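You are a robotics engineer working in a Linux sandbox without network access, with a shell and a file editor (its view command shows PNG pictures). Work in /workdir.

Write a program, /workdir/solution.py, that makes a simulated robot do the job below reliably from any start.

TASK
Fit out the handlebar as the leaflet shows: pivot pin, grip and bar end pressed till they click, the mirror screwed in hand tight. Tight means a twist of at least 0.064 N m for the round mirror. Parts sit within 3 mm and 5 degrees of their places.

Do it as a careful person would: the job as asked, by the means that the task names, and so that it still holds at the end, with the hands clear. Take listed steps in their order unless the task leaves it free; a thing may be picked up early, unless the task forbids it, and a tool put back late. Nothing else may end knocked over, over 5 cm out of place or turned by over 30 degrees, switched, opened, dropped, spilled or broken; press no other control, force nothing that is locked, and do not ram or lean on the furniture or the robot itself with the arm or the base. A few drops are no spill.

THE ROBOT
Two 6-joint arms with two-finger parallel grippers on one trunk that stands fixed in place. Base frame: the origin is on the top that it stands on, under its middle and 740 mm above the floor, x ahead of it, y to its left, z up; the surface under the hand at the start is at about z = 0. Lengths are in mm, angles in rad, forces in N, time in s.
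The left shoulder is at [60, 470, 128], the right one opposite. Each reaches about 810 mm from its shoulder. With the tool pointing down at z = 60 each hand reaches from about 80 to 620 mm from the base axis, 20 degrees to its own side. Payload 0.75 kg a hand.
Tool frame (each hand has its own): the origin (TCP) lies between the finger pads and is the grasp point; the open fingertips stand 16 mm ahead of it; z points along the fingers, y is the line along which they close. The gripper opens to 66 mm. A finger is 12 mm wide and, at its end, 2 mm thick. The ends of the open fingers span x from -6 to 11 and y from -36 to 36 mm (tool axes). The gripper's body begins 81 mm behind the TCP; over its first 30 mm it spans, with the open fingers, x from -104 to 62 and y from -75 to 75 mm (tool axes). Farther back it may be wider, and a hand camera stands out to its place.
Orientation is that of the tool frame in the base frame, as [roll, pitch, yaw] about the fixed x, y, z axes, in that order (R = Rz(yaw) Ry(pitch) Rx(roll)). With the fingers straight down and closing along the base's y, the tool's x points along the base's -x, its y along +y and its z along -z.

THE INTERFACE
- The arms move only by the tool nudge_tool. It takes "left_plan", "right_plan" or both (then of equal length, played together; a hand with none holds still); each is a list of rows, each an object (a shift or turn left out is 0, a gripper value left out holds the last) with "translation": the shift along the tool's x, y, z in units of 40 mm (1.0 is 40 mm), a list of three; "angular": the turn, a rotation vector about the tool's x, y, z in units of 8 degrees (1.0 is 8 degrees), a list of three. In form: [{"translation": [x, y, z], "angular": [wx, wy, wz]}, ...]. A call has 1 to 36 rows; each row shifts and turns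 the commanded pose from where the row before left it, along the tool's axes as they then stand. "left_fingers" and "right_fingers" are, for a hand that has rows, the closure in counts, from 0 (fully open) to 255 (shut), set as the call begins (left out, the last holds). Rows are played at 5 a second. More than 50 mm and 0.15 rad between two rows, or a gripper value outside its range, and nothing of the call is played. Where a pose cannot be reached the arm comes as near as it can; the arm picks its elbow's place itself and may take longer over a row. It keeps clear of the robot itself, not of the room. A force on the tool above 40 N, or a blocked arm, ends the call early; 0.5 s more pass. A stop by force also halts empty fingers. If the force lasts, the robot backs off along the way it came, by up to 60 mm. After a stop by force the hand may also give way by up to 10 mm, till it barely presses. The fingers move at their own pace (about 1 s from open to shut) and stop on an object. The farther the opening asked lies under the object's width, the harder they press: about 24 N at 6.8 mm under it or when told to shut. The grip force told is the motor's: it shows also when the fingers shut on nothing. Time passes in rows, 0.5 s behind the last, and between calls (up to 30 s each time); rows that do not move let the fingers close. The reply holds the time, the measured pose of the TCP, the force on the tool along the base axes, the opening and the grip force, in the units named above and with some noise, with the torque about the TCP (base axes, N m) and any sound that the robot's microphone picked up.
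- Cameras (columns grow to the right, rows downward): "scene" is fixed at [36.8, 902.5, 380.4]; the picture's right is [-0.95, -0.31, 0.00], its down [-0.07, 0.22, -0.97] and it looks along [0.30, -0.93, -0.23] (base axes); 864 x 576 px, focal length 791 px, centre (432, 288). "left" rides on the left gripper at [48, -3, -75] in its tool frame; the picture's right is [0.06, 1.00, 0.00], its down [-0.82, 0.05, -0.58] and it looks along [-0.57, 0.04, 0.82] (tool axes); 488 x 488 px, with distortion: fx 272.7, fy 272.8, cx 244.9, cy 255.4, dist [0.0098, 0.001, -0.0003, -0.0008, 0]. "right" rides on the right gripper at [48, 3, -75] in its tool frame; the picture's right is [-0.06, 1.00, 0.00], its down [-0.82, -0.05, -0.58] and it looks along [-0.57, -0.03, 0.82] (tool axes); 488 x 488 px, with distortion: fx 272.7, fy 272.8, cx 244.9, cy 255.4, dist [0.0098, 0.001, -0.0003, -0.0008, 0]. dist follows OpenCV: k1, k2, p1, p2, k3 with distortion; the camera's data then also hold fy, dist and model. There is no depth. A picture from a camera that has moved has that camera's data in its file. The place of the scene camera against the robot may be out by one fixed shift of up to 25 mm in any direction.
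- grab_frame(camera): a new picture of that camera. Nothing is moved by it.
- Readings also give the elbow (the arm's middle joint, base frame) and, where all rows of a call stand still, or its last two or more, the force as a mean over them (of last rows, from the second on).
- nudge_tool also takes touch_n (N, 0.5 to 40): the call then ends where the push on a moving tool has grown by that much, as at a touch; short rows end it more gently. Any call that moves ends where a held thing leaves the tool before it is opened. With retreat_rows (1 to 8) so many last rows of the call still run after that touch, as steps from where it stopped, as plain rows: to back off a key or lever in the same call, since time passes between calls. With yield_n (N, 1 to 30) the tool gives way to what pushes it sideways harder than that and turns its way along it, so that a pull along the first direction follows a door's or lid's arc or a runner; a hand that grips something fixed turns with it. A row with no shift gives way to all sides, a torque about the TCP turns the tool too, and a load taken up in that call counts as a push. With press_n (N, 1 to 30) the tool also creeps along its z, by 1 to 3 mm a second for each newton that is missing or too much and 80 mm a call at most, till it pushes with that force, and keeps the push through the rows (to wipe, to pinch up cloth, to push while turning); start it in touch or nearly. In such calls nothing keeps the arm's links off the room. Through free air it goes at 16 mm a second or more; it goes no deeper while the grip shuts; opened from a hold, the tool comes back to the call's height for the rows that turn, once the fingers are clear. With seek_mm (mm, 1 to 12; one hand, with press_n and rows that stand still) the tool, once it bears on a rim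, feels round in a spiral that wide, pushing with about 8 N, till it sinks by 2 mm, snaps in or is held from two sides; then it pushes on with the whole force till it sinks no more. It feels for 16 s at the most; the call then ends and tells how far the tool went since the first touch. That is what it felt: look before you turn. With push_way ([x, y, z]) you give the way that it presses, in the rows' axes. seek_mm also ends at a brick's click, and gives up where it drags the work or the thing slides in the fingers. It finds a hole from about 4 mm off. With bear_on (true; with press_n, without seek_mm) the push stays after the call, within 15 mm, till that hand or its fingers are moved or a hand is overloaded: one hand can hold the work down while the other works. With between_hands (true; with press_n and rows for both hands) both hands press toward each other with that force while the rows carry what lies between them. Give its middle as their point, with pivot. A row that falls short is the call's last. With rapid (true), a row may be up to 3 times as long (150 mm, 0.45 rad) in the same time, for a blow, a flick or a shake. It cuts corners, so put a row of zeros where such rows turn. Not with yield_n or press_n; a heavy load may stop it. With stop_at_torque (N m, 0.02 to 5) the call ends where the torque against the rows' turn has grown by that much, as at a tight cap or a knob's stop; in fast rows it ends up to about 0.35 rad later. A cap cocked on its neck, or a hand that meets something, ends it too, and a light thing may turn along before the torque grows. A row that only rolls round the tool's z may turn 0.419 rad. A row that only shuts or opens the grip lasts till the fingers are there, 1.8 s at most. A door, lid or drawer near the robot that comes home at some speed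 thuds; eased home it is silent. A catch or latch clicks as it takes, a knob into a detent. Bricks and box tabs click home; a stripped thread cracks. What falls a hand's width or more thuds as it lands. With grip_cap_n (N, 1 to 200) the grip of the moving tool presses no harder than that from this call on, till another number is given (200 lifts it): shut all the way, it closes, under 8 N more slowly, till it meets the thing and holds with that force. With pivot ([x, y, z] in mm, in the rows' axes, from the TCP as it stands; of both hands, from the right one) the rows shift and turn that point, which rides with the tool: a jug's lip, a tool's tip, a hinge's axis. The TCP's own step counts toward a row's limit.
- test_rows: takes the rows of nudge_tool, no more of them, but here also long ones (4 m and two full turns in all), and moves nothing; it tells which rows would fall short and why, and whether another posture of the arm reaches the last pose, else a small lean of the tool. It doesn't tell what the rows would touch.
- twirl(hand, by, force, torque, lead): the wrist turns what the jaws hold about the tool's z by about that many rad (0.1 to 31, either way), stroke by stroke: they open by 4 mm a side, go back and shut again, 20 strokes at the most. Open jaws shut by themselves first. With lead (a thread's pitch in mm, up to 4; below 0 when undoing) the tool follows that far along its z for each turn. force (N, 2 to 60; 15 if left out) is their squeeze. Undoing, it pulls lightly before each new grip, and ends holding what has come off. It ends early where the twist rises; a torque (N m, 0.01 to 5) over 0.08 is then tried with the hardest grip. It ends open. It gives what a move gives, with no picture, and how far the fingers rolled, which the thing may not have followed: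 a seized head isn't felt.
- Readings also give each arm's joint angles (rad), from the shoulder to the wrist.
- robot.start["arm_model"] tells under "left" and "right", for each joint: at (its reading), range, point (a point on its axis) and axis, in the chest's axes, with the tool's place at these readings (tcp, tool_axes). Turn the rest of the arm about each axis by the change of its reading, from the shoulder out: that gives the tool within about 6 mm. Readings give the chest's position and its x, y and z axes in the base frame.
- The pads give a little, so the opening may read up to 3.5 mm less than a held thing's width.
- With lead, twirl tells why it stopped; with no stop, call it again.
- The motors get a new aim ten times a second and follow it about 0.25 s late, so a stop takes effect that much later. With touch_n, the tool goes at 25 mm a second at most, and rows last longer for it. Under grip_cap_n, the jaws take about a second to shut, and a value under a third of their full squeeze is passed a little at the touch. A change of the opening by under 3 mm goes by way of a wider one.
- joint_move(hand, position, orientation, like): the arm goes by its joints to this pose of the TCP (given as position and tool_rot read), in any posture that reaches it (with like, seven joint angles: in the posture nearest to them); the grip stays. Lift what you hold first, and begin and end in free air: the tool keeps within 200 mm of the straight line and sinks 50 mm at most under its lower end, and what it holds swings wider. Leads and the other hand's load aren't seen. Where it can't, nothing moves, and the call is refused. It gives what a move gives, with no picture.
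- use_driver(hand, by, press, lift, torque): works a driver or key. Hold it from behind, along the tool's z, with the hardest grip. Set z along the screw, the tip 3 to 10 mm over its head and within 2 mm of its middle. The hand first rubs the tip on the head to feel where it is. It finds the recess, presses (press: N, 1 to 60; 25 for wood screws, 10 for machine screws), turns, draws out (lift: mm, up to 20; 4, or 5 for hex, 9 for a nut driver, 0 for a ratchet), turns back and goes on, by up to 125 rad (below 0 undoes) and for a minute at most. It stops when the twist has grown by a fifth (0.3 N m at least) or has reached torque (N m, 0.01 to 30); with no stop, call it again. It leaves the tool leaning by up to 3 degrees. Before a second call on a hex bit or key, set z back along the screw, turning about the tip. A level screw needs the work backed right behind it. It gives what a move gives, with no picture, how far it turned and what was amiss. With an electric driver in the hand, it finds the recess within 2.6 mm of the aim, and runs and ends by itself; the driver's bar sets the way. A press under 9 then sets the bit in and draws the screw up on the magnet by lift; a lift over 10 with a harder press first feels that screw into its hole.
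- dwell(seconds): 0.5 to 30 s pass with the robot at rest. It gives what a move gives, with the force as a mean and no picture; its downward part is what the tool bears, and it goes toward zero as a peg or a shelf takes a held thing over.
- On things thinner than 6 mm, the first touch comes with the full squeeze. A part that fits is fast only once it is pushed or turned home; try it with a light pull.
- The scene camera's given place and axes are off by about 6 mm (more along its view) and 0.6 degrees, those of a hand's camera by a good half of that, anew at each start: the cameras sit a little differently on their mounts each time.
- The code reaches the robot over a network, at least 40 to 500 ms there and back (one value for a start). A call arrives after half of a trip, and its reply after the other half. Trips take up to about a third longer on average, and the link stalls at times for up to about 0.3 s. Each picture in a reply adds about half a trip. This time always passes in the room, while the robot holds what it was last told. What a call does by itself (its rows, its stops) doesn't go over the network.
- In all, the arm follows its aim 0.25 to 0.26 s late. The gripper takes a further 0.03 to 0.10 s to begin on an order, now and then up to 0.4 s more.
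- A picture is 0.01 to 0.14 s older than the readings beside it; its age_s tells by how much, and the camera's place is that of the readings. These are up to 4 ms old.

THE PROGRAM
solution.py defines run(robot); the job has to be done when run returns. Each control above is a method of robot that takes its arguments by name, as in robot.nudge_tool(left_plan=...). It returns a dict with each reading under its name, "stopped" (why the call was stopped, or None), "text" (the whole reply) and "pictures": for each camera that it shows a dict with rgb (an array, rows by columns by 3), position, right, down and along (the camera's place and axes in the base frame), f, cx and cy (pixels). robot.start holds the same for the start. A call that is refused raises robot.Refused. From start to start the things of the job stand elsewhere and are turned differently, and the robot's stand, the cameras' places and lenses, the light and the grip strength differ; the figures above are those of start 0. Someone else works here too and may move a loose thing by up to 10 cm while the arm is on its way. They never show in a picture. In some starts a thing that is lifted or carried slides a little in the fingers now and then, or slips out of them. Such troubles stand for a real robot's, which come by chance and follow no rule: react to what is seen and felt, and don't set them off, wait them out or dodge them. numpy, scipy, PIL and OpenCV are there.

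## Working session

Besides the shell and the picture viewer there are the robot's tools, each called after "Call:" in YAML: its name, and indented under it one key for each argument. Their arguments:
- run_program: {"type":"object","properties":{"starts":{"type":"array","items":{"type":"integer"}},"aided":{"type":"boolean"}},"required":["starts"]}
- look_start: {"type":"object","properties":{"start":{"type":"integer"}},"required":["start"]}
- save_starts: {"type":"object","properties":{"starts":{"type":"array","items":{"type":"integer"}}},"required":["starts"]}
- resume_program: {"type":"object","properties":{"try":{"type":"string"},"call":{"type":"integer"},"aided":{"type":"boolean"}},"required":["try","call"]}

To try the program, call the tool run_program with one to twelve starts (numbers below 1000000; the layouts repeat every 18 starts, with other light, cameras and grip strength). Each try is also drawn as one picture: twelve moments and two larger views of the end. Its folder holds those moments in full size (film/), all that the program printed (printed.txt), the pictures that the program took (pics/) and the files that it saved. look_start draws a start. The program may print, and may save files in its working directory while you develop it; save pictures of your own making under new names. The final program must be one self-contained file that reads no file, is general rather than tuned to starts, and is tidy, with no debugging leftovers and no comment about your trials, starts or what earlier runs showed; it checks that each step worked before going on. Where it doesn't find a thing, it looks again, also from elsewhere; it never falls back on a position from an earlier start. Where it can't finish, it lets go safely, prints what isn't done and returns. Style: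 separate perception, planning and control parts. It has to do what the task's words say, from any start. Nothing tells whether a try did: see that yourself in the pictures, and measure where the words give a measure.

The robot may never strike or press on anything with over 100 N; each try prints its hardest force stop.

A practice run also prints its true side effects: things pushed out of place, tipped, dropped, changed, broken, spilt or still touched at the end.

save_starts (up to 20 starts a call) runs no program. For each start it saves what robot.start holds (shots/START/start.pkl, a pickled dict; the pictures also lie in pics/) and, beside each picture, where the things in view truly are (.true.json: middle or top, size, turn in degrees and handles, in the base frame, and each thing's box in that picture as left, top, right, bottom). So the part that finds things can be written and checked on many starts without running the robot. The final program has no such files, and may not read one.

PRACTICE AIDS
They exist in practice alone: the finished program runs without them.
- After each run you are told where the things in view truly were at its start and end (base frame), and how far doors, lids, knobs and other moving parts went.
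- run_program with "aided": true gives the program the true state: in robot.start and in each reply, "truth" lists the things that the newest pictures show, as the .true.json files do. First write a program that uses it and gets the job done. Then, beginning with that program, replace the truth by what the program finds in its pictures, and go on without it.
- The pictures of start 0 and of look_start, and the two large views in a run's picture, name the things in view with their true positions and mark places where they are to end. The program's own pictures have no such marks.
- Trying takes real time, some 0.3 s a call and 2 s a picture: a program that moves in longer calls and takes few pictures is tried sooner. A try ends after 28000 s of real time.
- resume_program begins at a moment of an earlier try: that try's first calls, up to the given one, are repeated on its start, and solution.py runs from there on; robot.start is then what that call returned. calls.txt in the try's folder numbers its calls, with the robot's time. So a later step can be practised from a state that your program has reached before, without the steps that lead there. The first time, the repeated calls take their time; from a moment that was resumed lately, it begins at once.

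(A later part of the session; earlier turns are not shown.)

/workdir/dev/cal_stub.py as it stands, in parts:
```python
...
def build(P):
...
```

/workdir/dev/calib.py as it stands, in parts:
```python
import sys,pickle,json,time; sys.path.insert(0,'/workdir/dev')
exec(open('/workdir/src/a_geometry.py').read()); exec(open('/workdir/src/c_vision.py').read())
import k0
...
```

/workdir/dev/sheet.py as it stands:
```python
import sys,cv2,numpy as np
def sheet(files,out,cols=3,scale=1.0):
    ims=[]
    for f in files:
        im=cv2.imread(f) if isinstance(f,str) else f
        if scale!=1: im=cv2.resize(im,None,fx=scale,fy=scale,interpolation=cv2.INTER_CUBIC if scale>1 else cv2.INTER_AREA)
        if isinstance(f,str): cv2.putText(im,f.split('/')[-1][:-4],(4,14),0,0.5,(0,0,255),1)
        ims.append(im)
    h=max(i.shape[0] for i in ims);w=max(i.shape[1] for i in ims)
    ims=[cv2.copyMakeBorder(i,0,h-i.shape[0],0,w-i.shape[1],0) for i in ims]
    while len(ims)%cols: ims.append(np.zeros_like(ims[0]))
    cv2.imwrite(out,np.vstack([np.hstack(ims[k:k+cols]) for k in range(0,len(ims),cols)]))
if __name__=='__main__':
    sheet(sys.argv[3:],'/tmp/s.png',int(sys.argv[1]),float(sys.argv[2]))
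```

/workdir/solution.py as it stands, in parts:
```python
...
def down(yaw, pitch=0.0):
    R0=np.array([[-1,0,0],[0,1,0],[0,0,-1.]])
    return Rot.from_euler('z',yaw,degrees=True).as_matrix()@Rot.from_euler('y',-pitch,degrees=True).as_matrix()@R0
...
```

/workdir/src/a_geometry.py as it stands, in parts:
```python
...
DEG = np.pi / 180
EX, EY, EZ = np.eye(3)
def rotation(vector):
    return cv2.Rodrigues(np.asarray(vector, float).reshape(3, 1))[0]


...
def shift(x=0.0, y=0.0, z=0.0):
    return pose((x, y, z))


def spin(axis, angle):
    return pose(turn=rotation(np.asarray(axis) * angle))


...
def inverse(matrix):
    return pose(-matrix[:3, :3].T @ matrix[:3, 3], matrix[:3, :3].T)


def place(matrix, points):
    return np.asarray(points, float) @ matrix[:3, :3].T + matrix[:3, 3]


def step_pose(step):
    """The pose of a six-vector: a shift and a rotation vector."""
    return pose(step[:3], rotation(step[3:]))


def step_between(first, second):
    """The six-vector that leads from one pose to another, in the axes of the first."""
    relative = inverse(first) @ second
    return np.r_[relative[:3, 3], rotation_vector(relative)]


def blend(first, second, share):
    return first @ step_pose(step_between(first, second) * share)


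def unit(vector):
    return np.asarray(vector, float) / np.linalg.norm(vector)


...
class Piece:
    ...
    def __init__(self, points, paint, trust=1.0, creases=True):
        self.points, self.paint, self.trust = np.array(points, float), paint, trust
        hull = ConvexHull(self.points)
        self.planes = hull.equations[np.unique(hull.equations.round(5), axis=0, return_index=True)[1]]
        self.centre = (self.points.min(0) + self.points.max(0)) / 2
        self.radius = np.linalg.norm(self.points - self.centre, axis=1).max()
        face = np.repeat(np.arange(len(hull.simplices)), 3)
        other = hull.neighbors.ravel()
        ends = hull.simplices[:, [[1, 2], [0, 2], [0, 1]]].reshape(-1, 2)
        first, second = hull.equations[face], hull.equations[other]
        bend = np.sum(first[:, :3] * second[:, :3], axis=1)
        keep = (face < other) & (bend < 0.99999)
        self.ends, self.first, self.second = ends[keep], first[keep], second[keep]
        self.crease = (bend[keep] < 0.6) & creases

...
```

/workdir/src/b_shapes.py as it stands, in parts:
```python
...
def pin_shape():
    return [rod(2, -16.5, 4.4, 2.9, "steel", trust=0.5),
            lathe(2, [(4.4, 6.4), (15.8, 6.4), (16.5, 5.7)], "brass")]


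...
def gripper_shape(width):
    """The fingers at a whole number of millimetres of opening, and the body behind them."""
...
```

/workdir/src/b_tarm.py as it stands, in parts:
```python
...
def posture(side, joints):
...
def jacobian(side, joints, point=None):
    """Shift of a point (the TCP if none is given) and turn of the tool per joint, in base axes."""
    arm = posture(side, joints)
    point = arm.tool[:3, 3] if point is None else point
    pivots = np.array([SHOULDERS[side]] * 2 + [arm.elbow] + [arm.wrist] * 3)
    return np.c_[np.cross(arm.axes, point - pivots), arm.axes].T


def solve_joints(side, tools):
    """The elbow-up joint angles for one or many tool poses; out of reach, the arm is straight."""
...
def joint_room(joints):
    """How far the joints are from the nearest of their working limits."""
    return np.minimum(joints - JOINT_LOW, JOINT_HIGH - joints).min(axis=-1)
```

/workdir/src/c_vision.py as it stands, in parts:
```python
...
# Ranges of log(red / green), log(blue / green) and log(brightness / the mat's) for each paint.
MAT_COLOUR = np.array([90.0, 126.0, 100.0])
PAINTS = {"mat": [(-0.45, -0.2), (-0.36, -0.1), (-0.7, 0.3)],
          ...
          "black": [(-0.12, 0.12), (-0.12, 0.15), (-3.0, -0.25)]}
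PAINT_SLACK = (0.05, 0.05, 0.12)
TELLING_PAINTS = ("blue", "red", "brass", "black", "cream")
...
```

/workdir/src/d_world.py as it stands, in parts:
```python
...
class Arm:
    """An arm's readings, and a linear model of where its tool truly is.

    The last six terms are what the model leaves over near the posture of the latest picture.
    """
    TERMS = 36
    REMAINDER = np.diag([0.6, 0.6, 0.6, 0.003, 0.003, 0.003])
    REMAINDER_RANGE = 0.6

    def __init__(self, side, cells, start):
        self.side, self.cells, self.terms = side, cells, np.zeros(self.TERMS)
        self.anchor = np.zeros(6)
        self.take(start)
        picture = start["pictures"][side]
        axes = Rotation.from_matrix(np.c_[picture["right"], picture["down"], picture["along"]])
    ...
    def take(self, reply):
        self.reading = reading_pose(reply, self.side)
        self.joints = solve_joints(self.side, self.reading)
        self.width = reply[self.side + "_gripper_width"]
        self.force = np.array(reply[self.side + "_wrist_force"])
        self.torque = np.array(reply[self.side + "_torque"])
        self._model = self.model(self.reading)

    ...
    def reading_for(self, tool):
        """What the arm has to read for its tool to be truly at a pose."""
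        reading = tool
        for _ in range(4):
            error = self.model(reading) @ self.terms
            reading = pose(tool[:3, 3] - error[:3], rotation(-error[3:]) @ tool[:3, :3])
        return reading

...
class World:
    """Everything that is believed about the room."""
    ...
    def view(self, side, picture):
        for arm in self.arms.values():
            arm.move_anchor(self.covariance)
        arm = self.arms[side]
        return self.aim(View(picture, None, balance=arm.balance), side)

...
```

View /tmp/s.png

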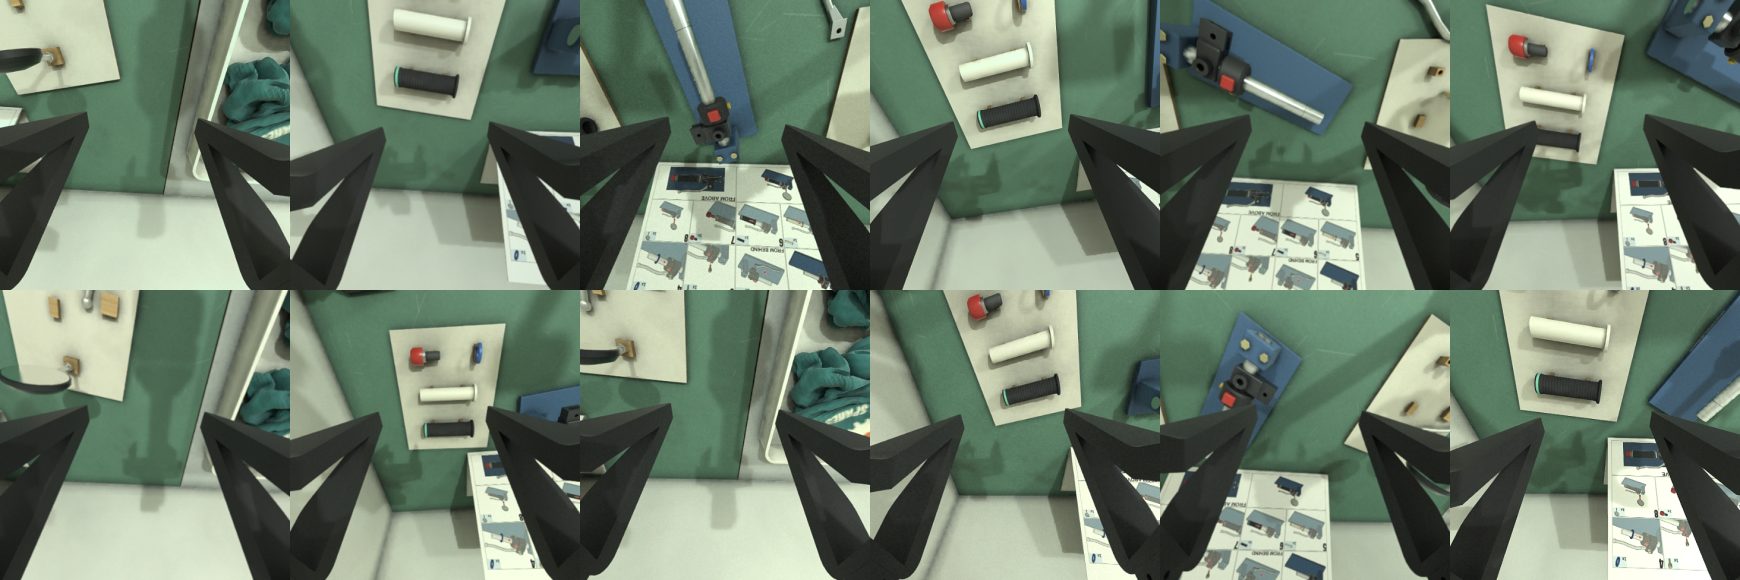

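```bash
cd /workdir; python - <<'EOF'
import re
s=open('src/c_vision.py').read()
a=s.index('MAT_COLOUR = '); b=s.index('PAINT_SLACK =')
s=s[:a]+'''MAT_COLOUR = np.array([95.0, 126.0, 109.0])
PAINTS = {"mat": [(-0.33, -0.2), (-0.19, -0.08), (-0.7, 0.2)],
          "navy": [(-0.32, -0.15), (0.11, 0.3), (-1.1, 0.2)],
          "blue": [(-0.45, -0.18), (0.32, 0.55), (-0.4, 0.5)],
          "red": [(0.5, 1.15), (-0.15, 0.0), (-0.7, 0.3)],
          "mint": [(-0.47, -0.32), (-0.17, -0.08), (0.15, 0.6)],
          "brass": [(-0.15, 0.1), (-0.42, -0.24), (-0.6, 0.6)],
          "wood": [(0.13, 0.23), (-0.42, -0.22), (-0.9, 0.45)],
          "cream": [(-0.03, 0.05), (-0.11, 0.03), (0.2, 0.9)],
          "board": [(-0.01, 0.05), (-0.13, -0.04), (0.0, 0.8)],
          "paper": [(-0.03, 0.04), (-0.05, 0.05), (0.3, 0.95)],
          "steel": [(-0.08, 0.05), (-0.11, 0.05), (-0.2, 0.9)],
          "black": [(-0.12, 0.05), (-0.08, 0.1), (-3.0, -0.2)]}
'''+s[b:]
s=s.replace('PAINT_SLACK = (0.05, 0.05, 0.12)','PAINT_SLACK = (0.04, 0.04, 0.12)')
open('src/c_vision.py','w').write(s)
s=open('src/b_shapes.py').read()
s=s.replace('rod(2, -16.5, 4.4, 2.9, "steel", trust=0.5)','rod(2, -16.5, 4.4, 2.9, "brass", trust=0.5)')
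open('src/b_shapes.py','w').write(s)
s=open('src/d_world.py').read()
s=s.replace("np.diag([0.6, 0.6, 0.6, 0.003, 0.003, 0.003])","np.diag([0.9, 0.9, 0.9, 0.004, 0.004, 0.004])")
open('src/d_world.py','w').write(s)
EOF
cat > /tmp/an8.py <<'EOF'
exec(open('/workdir/dev/lib.py').read())
D=[]
for f in sorted(glob.glob('runs/008_*/log.pkl')):
  for tag,before,tg,paths,after,r in pickle.load(open(f,'rb')):
    if tag in(1,2):
      for h in('left','right'):
        q=after[h]; P=posture(h,q); com=P.tool[:3,3]-110*P.tool[:3,2]
        D.append((tg[h]-before[h],paths[h][0]-q,jacobian(h,q,com)[2],UPPER_ARM*np.sin(q[1]+ELBOW_OFFSET),q-before[h]))
d,e,g,el,mv=map(np.array,zip(*D)); e=e*1e3
for j in range(6):
  for s in(1,-1):
    m=(d[:,j]*s>0)&(mv[:,j]*s>.002); X=np.c_[np.ones(len(d)),g[:,j]/100]; 
    if j==1: X=np.c_[X,el/100]
    c=np.linalg.lstsq(X[m],e[m,j],rcond=None)[0]; print(j,s,m.sum(),(d[:,j]*s>0).sum(),c,'rms',np.std(e[m,j]-X[m]@c).round(2),'mean',e[m,j].mean().round(1),'g',g[m,j].mean().round(),g[m,j].std().round())
EOF
python /tmp/an8.py
```

```text
0 1 68 75 [2.53 0.  ] rms 2.3 mean 2.5 g 0.0 0.0
0 -1 67 76 [-2.69  0.  ] rms 2.33 mean -2.7 g 0.0 0.0
1 1 36 76 [ 0.32 -0.14 -1.86] rms 1.77 mean 0.2 g -341.0 73.0
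1 -1 70 77 [-25.65   1.49  -7.18] rms 2.8 mean -29.4 g -300.0 74.0
2 1 60 89 [5.51 1.95] rms 2.11 mean -0.5 g -309.0 14.0
2 -1 36 79 [-13.72  -0.49] rms 2.75 mean -12.2 g -309.0 13.0
3 1 69 78 [2.13 8.36] rms 2.11 mean 1.7 g -5.0 17.0
3 -1 53 78 [-1.5  8.3] rms 2.24 mean -1.3 g 2.0 13.0
4 1 74 87 [3.16 5.35] rms 2.46 mean 2.5 g -13.0 11.0
4 -1 70 88 [-3.64  4.08] rms 2.05 mean -4.1 g -11.0 13.0
5 1 69 75 [2.29 0.  ] rms 2.86 mean 2.3 g 0.0 0.0
5 -1 68 89 [-1.37  0.  ] rms 2.84 mean -1.4 g -0.0 0.0
```

```bash
cd /workdir; cat > src/f_plan.py <<'EOF'
# ======================================================================================
# Planning: clearances, paths, grasps and places to look from
# ======================================================================================

FAR = 40.0              # gaps beyond this are all alike
TRANSIT_GAP = 16.0
DOWNWARD = pose(turn=np.diag([-1.0, 1.0, -1.0]))
PAD_X, TIP_Z = 3.5, 16.0
OPEN = 66.0


def edge_points(shape, spacing):
    """Points along the edges of a shape, thinned out to about one in each cell of that size."""
    points = [np.linspace(start, end, int(np.linalg.norm(end - start) / spacing) + 2)
              for piece in shape if piece.paint for start, end in piece.points[piece.ends]]
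    points = np.vstack(points)
    return points[np.unique(np.floor(points / spacing), axis=0, return_index=True)[1]]


@functools.lru_cache(maxsize=None)
def hand_balls(width):
    """Balls (x, y, z, radius) that fill out the gripper, with more margin far from the tips."""
    finger = edge_points([piece for piece in gripper_shape(width) if piece.trust][1:], 5.0)
    side = [(*point, 0.04 * (TIP_Z - point[2])) for point in finger]
    side += [(x, width / 2 + 17, -62, 21) for x in (-11, 12)]
    side += [(x, y, -93, 24) for x in (-16, 16) for y in (15, 40, 62)]
    middle = [(48, 0, -86, 23), (-80, 0, -128, 41), (-45, 0, -135, 32), (0, 0, -140, 45), (0, 0, -195, 48)]
    return np.vstack([side, np.array(side) * (1, -1, 1, 1), middle])


@functools.lru_cache(maxsize=None)
def part_points(kind):
    return edge_points(kind.shape, 8.0)


def with_part(balls, kind, in_hand):
    points = place(in_hand, part_points(kind))
    return np.vstack([balls, np.c_[points, np.zeros(len(points))]])


def gaps_to(solids, points, radii):
    """The gap between each ball and the nearest solid or the table."""
    gaps = np.minimum(points[:, 2] - radii, FAR)
    for shape, where in solids:
        low, high = np.min([piece.low for piece in shape], 0), np.max([piece.high for piece in shape], 0)
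        local = place(inverse(where), points)
        near = np.flatnonzero(np.maximum(low - local, local - high).max(axis=1) - radii < gaps)
        local = local[near]
        for piece in shape if len(near) else ():
            bound = np.linalg.norm(local - np.clip(local, piece.low, piece.high), axis=1)
            close = bound - radii[near] < gaps[near]
            if piece.paint and close.any():
                depth, index = piece.depth(local[close]), near[close]
                distance = np.where(depth > 0, np.maximum(depth, bound[close]), depth)
                gaps[index] = np.minimum(gaps[index], distance - radii[index])
    return gaps


def clearances(side, tools, balls, solids):
    """The least gap between an arm and the solids at each of many tool poses."""
    links = posture(side, solve_joints(side, tools))
    hand = balls[:, :3] @ tools[:, :3, :3].transpose(0, 2, 1) + tools[:, None, :3, 3]
    forearm = np.linspace(links.elbow, links.wrist, 7, axis=1)[:, :-1]
    radii = np.tile(np.r_[balls[:, 3], np.full(6, 50.0)], len(tools))
    return gaps_to(solids, np.concatenate([hand, forearm], axis=1).reshape(-1, 3), radii).reshape(len(tools), -1).min(1)


def strain(side, tools):
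    """The cost of tool poses that lean far or lie near the joints' limits; infinite beyond them."""
    joints = solve_joints(side, tools)
    room = joint_room(joints)
    lean = np.arccos(np.clip(-tools[..., 2, 2], -1, 1))
    cost = lean ** 2 + 0.15 * joints[..., 3] ** 2 + 0.01 * joints[..., 5] ** 2 + 4 * np.maximum(0.25 - room, 0)
    return np.where(room > 0, cost, np.inf)


def choose(side, options, costs, balls, solids, least=0.5, ample=10.0):
    """The index and the cost of the best option, each a series of tool poses, or None."""
    costs = costs + strain(side, options).max(axis=1)
    order = np.argsort(costs)[:np.isfinite(costs).sum()]
    best = None
    for first in range(0, len(order), 16):
        batch = order[first:first + 16]
        if best and costs[batch[0]] >= best[1]:
            break
        gaps = clearances(side, options[batch].reshape(-1, 4, 4), balls, solids).reshape(len(batch), -1).min(1)
        totals = np.where(gaps >= least, costs[batch] + np.maximum(1 - gaps / ample, 0) ** 2, np.inf)
        if np.isfinite(totals.min()) and (not best or totals.min() < best[1]):
            best = batch[totals.argmin()], totals.min()
    return best


def distance_between(first, second):
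    step = step_between(first, second)
    return np.linalg.norm(step[:3]) + 150 * np.linalg.norm(step[3:])


def straight_path(start, goal, spacing=12.0):
    count = int(distance_between(start, goal) / spacing) + 1
    return np.array([blend(start, goal, share) for share in np.arange(1, count + 1) / count])


def joint_path(side, start, goal, spacing=15.0):
    first, last = solve_joints(side, np.array([start, goal]))
    count = int(np.abs(last - first) @ (450, 450, 400, 200, 200, 130) / spacing / 1.5) + 1
    return posture(side, np.linspace(first, last, count + 1)[1:]).tool


def plan_path(side, start, goal, balls, solids):
    """A free path as a list of tool poses: straight if that will do, else up, over and down."""
    def free(path, gap):
        reached = joint_room(solve_joints(side, path)).min() > -0.12
        return reached and all(clearances(side, path[i::4], balls, solids).min(initial=FAR) >= gap
                               for i in range(min(4, len(path))))

    def exits(end, gap):
        ways = [shift(z=height) @ end for height in (40, 90, 150)] + [end @ shift(z=-back) for back in (50, 110)]
        return [end] * int(gap >= TRANSIT_GAP - 4) + [
            way for way in ways if free(way[None], TRANSIT_GAP) and free(straight_path(end, way), min(gap, 12) - 1.5)]

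    ends = clearances(side, np.array([start, goal]), balls, solids)
    if distance_between(start, goal) < 90 and free(straight_path(start, goal), min(*ends, 8) - 1):
        return list(straight_path(start, goal))
    pairs = sorted(itertools.product(exits(start, ends[0]), exits(goal, ends[1])),
                   key=lambda pair: distance_between(start, pair[0]) + distance_between(pair[1], goal))
    random = np.random.default_rng(0)
    bows = [(0, -0.3 * k, -0.1 * k, 0, 0, 0) for k in range(3)] + list(
        random.normal((0, -0.4, 0, 0, 0, 0), (0.4, 0.3, 0.3, 0.3, 0.3, 0.5), (25, 6)))
    for bow, (first, last) in itertools.product(bows, pairs):
        middle = solve_joints(side, np.array([first, last])).mean(axis=0) + bow
        via = posture(side, np.clip(middle, JOINT_LOW, JOINT_HIGH)).tool
        over = np.vstack([joint_path(side, first, via), joint_path(side, via, last)])
        if free(over, TRANSIT_GAP - 5):
            return [*straight_path(start, first), *over, *straight_path(last, goal)]
    return None


@dataclass
class Hold:
    """A way to hold a part: the tool's pose in the part's frame, and the opening on the way in."""
    tool: np.ndarray
    cost: float
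    width: float
    opening: float


def pinch(point, turn, overlap, pad=PAD_X):
    """The tool pose whose pads meet at a point, with the fingertips reaching some way past it."""
    return shift(*point) @ turn @ shift(-pad, 0, overlap - TIP_Z)


def pinches(points, overlap, width, tilts, best_tilt, flip_cost, turn=DOWNWARD, pad=PAD_X):
    """Holds at points, with the wrist tilted toward the part's +x; unflipped, the camera is there too."""
    return [Hold(pinch(point, spin(EY, tilt * DEG) @ turn @ spin(EZ, np.pi * (1 - flip)), overlap, pad),
                 0.15 * rank + ((tilt - best_tilt) / 40) ** 2 + flip * flip_cost, width, min(width + spare, OPEN))
            for rank, point in enumerate(points) for tilt in tilts for flip in (0, 1) for spare in (18,)]


def holds(kind):
    if kind is LEVER:
        return [hold for roll in (0, -20, 20) for hold in pinches(
            [(62, 22.5, 0), (78, 22.4, 0), (98, 20.7, 0)], 4, 8.5, (-30, -15, 0, 15, 30), 0, 0,
            spin(EX, roll * DEG) @ DOWNWARD)]
    if kind is PIN:
        return pinches([(0, 0, 10.7)], 4.5, 12.8, (-55, -45, -30, -15, 0, 15, 30, 45, 55), 15, np.inf)
    if kind is RING:
        return pinches([(0, 0, 0)], 5, 36, (-30, -15, 0, 12, 24, 36, 50, 65), 24, 1.5, pad=2)
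    if kind is TUBE:
        return pinches([(5, 0, 0), (-10, 0, 0), (18, 0, 0)], 7, 27, (-30, -15, 0, 15, 30), 10, 1)
    if kind is GRIP:
        return pinches([(5, 0, 0), (-10, 0, 0), (18, 0, 0)], 8, 34.2, (-30, -15, 0, 15, 30), 10, 1)
    if kind is PLUG:
        return pinches([(15, 0, 0)], 5.5, 30.8, (-30, -15, 0, 15, 30, 45, 60), 15, 1)
    return pinches([(0, 0, 145)], 6, 16, (0,), 0, 0)


def rolls(kind, count=24):
    """Turns of a part about its axis that leave it as it is."""
    return np.array([spin(kind.axis, angle) for angle in np.arange(count if kind.round else 1) * 2 * np.pi / count])


def vantages(target, distances, lowest=25):
    """Camera poses that look at a point from all round, with the point above the fingers in the picture."""
    cameras = []
    for distance, height, bearing in itertools.product(distances, range(lowest, 90, 12), range(0, 360, 20)):
        sight = -rotation(EZ * bearing * DEG) @ rotation(-EY * height * DEG) @ EX
        across = unit(np.cross(EZ, sight))
        upright = pose(target - distance * sight, np.c_[across, np.cross(sight, across), sight])
        cameras += [upright @ spin(EZ, roll * DEG) @ spin(EX, -14 * DEG) for roll in range(0, 360, 45)]
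    return np.array(cameras)


EOF
cat > src/g_control.py <<'EOF'
# ======================================================================================
# Control
# ======================================================================================

STIFFNESS = np.array([200.0, 150, 200, 30, 50, 10]) * 1000      # N mm / rad, for each joint
LANDING = 0.002                                                 # scatter of a joint that stick-slips to rest
MAX_ROWS = 36


class Setback(Exception):
    """Something did not go as meant; the step is to be looked at and tried again."""


def dead_band(side, joints):
    """The middle and the half width of the commands, less the reading, at which each joint stays put."""
    links = posture(side, joints)
    drop = jacobian(side, joints, links.tool[:3, 3] - 110 * links.tool[:3, 2])[2]
    elbow = UPPER_ARM * np.sin(joints[1] + ELBOW_OFFSET)
    upper = np.array([2.6, 1.8 - 0.019 * elbow, 0, 1.9, 3.2, 2.3])
    lower = np.array([-2.6, -25.6 + 0.015 * drop[1] - 0.072 * elbow, -12.7, -1.9, -3.6, -1.4])
    return ((upper + lower) / 2 + drop * (0, 0, 0, 0.083, 0.047, 0)) / 1000, (upper - lower) / 2000


class Hand:
    """Moves one arm's tool to true poses, making up for sag and for the joints' friction."""

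    def __init__(self, rig, side):
        self.rig, self.side, self.arm = rig, side, rig.world.arms[side]
        self.command, self.command_known = self.arm.reading, False
        self.lean = np.zeros(6)         # where in its dead band each joint's command stands, -1 to 1
        self.trim = np.zeros(6)

    @property
    def pose(self):
        return self.arm.pose

    def joints_for(self, tool):
        return solve_joints(self.side, self.arm.reading_for(tool))

    def aim(self, joints, force=(0, 0, 0)):
        """The command that brings the joints to these readings and pushes with a force there."""
        middle, half = dead_band(self.side, joints)
        push = jacobian(self.side, joints)[:3].T @ force / STIFFNESS
        return posture(self.side, joints + middle + self.trim + self.lean * half + push).tool

    def aims_along(self, path, force=(0, 0, 0)):
        aims, before = [], self.arm.joints
        for tool in path:
            joints = self.joints_for(tool)
            self.lean = np.clip(self.lean + (joints - before) / LANDING, -1, 1)
            aims.append(self.aim(joints, force))
            before = joints
        return aims

    def rows(self, aims):
        """Relative rows that lead the command through these poses."""
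        rows = []
        for aim in aims:
            step = step_between(self.command, aim)
            count = int(max(np.linalg.norm(step[:3]) / 48, np.linalg.norm(step[3:]) / 0.145)) + 1
            poses = [blend(self.command, aim, i / count) for i in range(count + 1)]
            for step in map(step_between, poses, poses[1:]):
                rows.append({"translation": (step[:3] / 40).tolist(), "angular": (step[3:] / (8 * DEG)).tolist()})
            self.command = aim
        return rows

    def lose_command(self):
        self.command, self.command_known = self.arm.reading, False
        self.lean[:] = 0

    def fix_command(self):
        """Rows are relative, so after a stop the command is set to a known pose again, in free air."""
        if not self.command_known:
            self.lean[:] = 0
            self.command, self.command_known = self.aim(self.arm.joints), True
            self.rig.call("joint_move", hand=self.side, position=self.command[:3, 3].tolist(),
                          orientation=Rotation.from_matrix(self.command[:3, :3]).as_euler("xyz").tolist(),
                          like=list(self.rig.reply[self.side + "_joint angles"]))

    def rest(self, joints):
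        """The command in the middle of the dead band, at which the arm neither creeps nor presses."""
        self.lean[:] = 0
        return self.aim(joints)

    def follow(self, path, pace=32.0, force=None, **options):
        """Runs along true poses, so many mm a row. With a force, it is still pushing at the end."""
        path = paced([self.pose, *path], pace)
        aims = self.aims_along(path, np.zeros(3) if force is None else force)
        aims.append(aims[-1])
        if force is None:
            aims.append(self.rest(self.joints_for(path[-1])))
        self.rig.play({self: aims}, **options)

    def line(self, goal, pace=12.0, **options):
        self.follow(straight_path(self.pose, goal, pace / 2), pace, **options)

    def relax(self):
        self.rig.play({self: [self.rest(self.arm.joints)]})

    def settle(self, goal, point=None, within=0.5, turn=0.5 * DEG, tries=8):
        """Brings a point on the tool to its goal in free air, by short pulses of the fewest joints."""
        point = goal[:3, 3] if point is None else point
        weights = np.r_[np.ones(3) / within, np.ones(3) / turn]
        for _ in range(tries):
            wanted = self.joints_for(goal) - self.arm.joints
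            effect = jacobian(self.side, self.arm.joints, point - goal[:3, 3] + self.arm.reading[:3, 3])
            effect *= weights[:, None]
            if np.abs(effect @ wanted).max() < 1:
                return True
            change = cheapest_change(effect, wanted)
            target = self.arm.joints + change
            self.lean = np.sign(change)
            self.rig.play({self: [self.aim(target)] * 2 + [self.rest(target)]})
            self.trim += np.clip(0.25 * (target - self.arm.joints), -0.001, 0.001) * (change != 0)
        return False

    def grip(self, width, **options):
        counts = int(np.clip(round(255 * (1 - width / OPEN)), 0, 255))
        self.rig.play({self: [self.command]}, **{self.side + "_fingers": counts}, **options)


def cheapest_change(effect, wanted):
    """The joint steps that leave the least error, given that each joint that moves lands with scatter."""
    best, miss = (np.inf, None), effect @ wanted
    for moved in itertools.product((False, True), repeat=6):
        moved, change = np.array(moved), np.zeros(6)
        if moved.any():
            change[moved] = np.linalg.lstsq(effect[:, moved], miss, rcond=None)[0]
            cost = np.sum((effect @ change - miss) ** 2) + LANDING ** 2 * np.sum(effect[:, moved] ** 2)
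            best = min(best, (cost, change), key=lambda option: option[0])
    return best[1]


def paced(path, pace):
    """Poses about a pace apart along a path, closer together where it starts and ends."""
    steps = np.array(list(map(step_between, path, path[1:])))
    lengths = np.maximum(np.linalg.norm(steps[:, :3], axis=1), 200 * np.linalg.norm(steps[:, 3:], axis=1)) + 1e-6
    marks = np.cumsum(lengths)
    count = int(marks[-1] / pace) + 1
    shares = np.r_[0.5, np.ones(count - 1), 0.5] if count > 1 else np.ones(1)
    at = np.cumsum(shares) / shares.sum() * marks[-1]
    index = np.minimum(np.searchsorted(marks, at), len(marks) - 1)
    return [path[i] @ step_pose(steps[i] * (1 - (marks[i] - mark) / lengths[i])) for i, mark in zip(index, at)]


class Rig:
    """The link to the robot. Every reply goes to the world's estimate."""

    def __init__(self, robot):
        self.robot, self.reply = robot, robot.start
        self.world = World(robot.start)
        self.hands = {side: Hand(self, side) for side in SHOULDERS}
        self.heard = ""

    def call(self, control, **arguments):
        try:
            self.reply = getattr(self.robot, control)(**arguments)
        except self.robot.Refused as refusal:
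            for hand in self.hands.values():
                hand.lose_command()
            raise Setback(f"the robot refused a move ({refusal})") from refusal
        for arm in self.world.arms.values():
            arm.take(self.reply)
        self.heard += " ".join(line for line in self.reply["text"].splitlines() if "sound" in line or "heard" in line)
        return self.reply

    def play(self, aims, **options):
        """Leads the commands of one hand or both through their poses."""
        plans = {hand: hand.rows(poses) for hand, poses in aims.items()}
        count = max(map(len, plans.values()))
        for first in range(0, count, MAX_ROWS):
            rows = {hand.side + "_plan": (plan + [{"translation": [0, 0, 0]}] * count)[first:min(first + MAX_ROWS, count)]
                    for hand, plan in plans.items()}
            reply = self.call("nudge_tool", **rows, **options)
            if reply["stopped"] or "out of reach" in reply["text"]:
                for hand in plans:
                    hand.lose_command()
                raise Setback(f"a move ended early ({reply['stopped'] or 'out of reach'})")

    def pictures(self, *sides):
        """New views, taken with the arms at rest and freshly read."""
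        self.call("dwell", seconds=0.5)
        taken = [self.robot.grab_frame(camera=side)["pictures"][side] for side in sides]
        return [self.world.view(side, picture) for side, picture in zip(sides, taken)]


EOF
python - <<'EOF'
s=open('/workdir/src/a_geometry.py').read()
s=s.replace('''        self.centre = (self.points.min(0) + self.points.max(0)) / 2
''','''        self.low, self.high = self.points.min(0), self.points.max(0)
        self.centre = (self.low + self.high) / 2
''')
open('/workdir/src/a_geometry.py','w').write(s)
EOF
cat > build.sh <<'EOF'
#!/bin/bash
# ./build.sh            -> final solution.py from src/
# ./build.sh dev/x.py   -> src + dev hooks + that experiment
cd /workdir
cat src/*.py > solution.py
if [ -n "$1" ]; then cat dev/hooks.py "$@" >> solution.py; fi
python -c "import ast;ast.parse(open('solution.py').read())" && wc -l solution.py
EOF
chmod +x build.sh; grep -n "left the tool" -r runs/005_start10/printed.txt | head -3; cat runs/005_start10/calls.txt | head -5
```

```text
24:up [302.4, -131.0, 115.6] [-1.7, -1.9, -1.0] 0.0 25.5 stopped in row 2 (right hand): the held thing left the tool; the commanded pose is now the measured one [([307.0, -69.0, 57.0], -97.0, 0)]
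1 2.1 s nudge_tool
2 6.0 s nudge_tool
3 6.4 s grab_frame
4 8.5 s nudge_tool
5 8.9 s grab_frame
```

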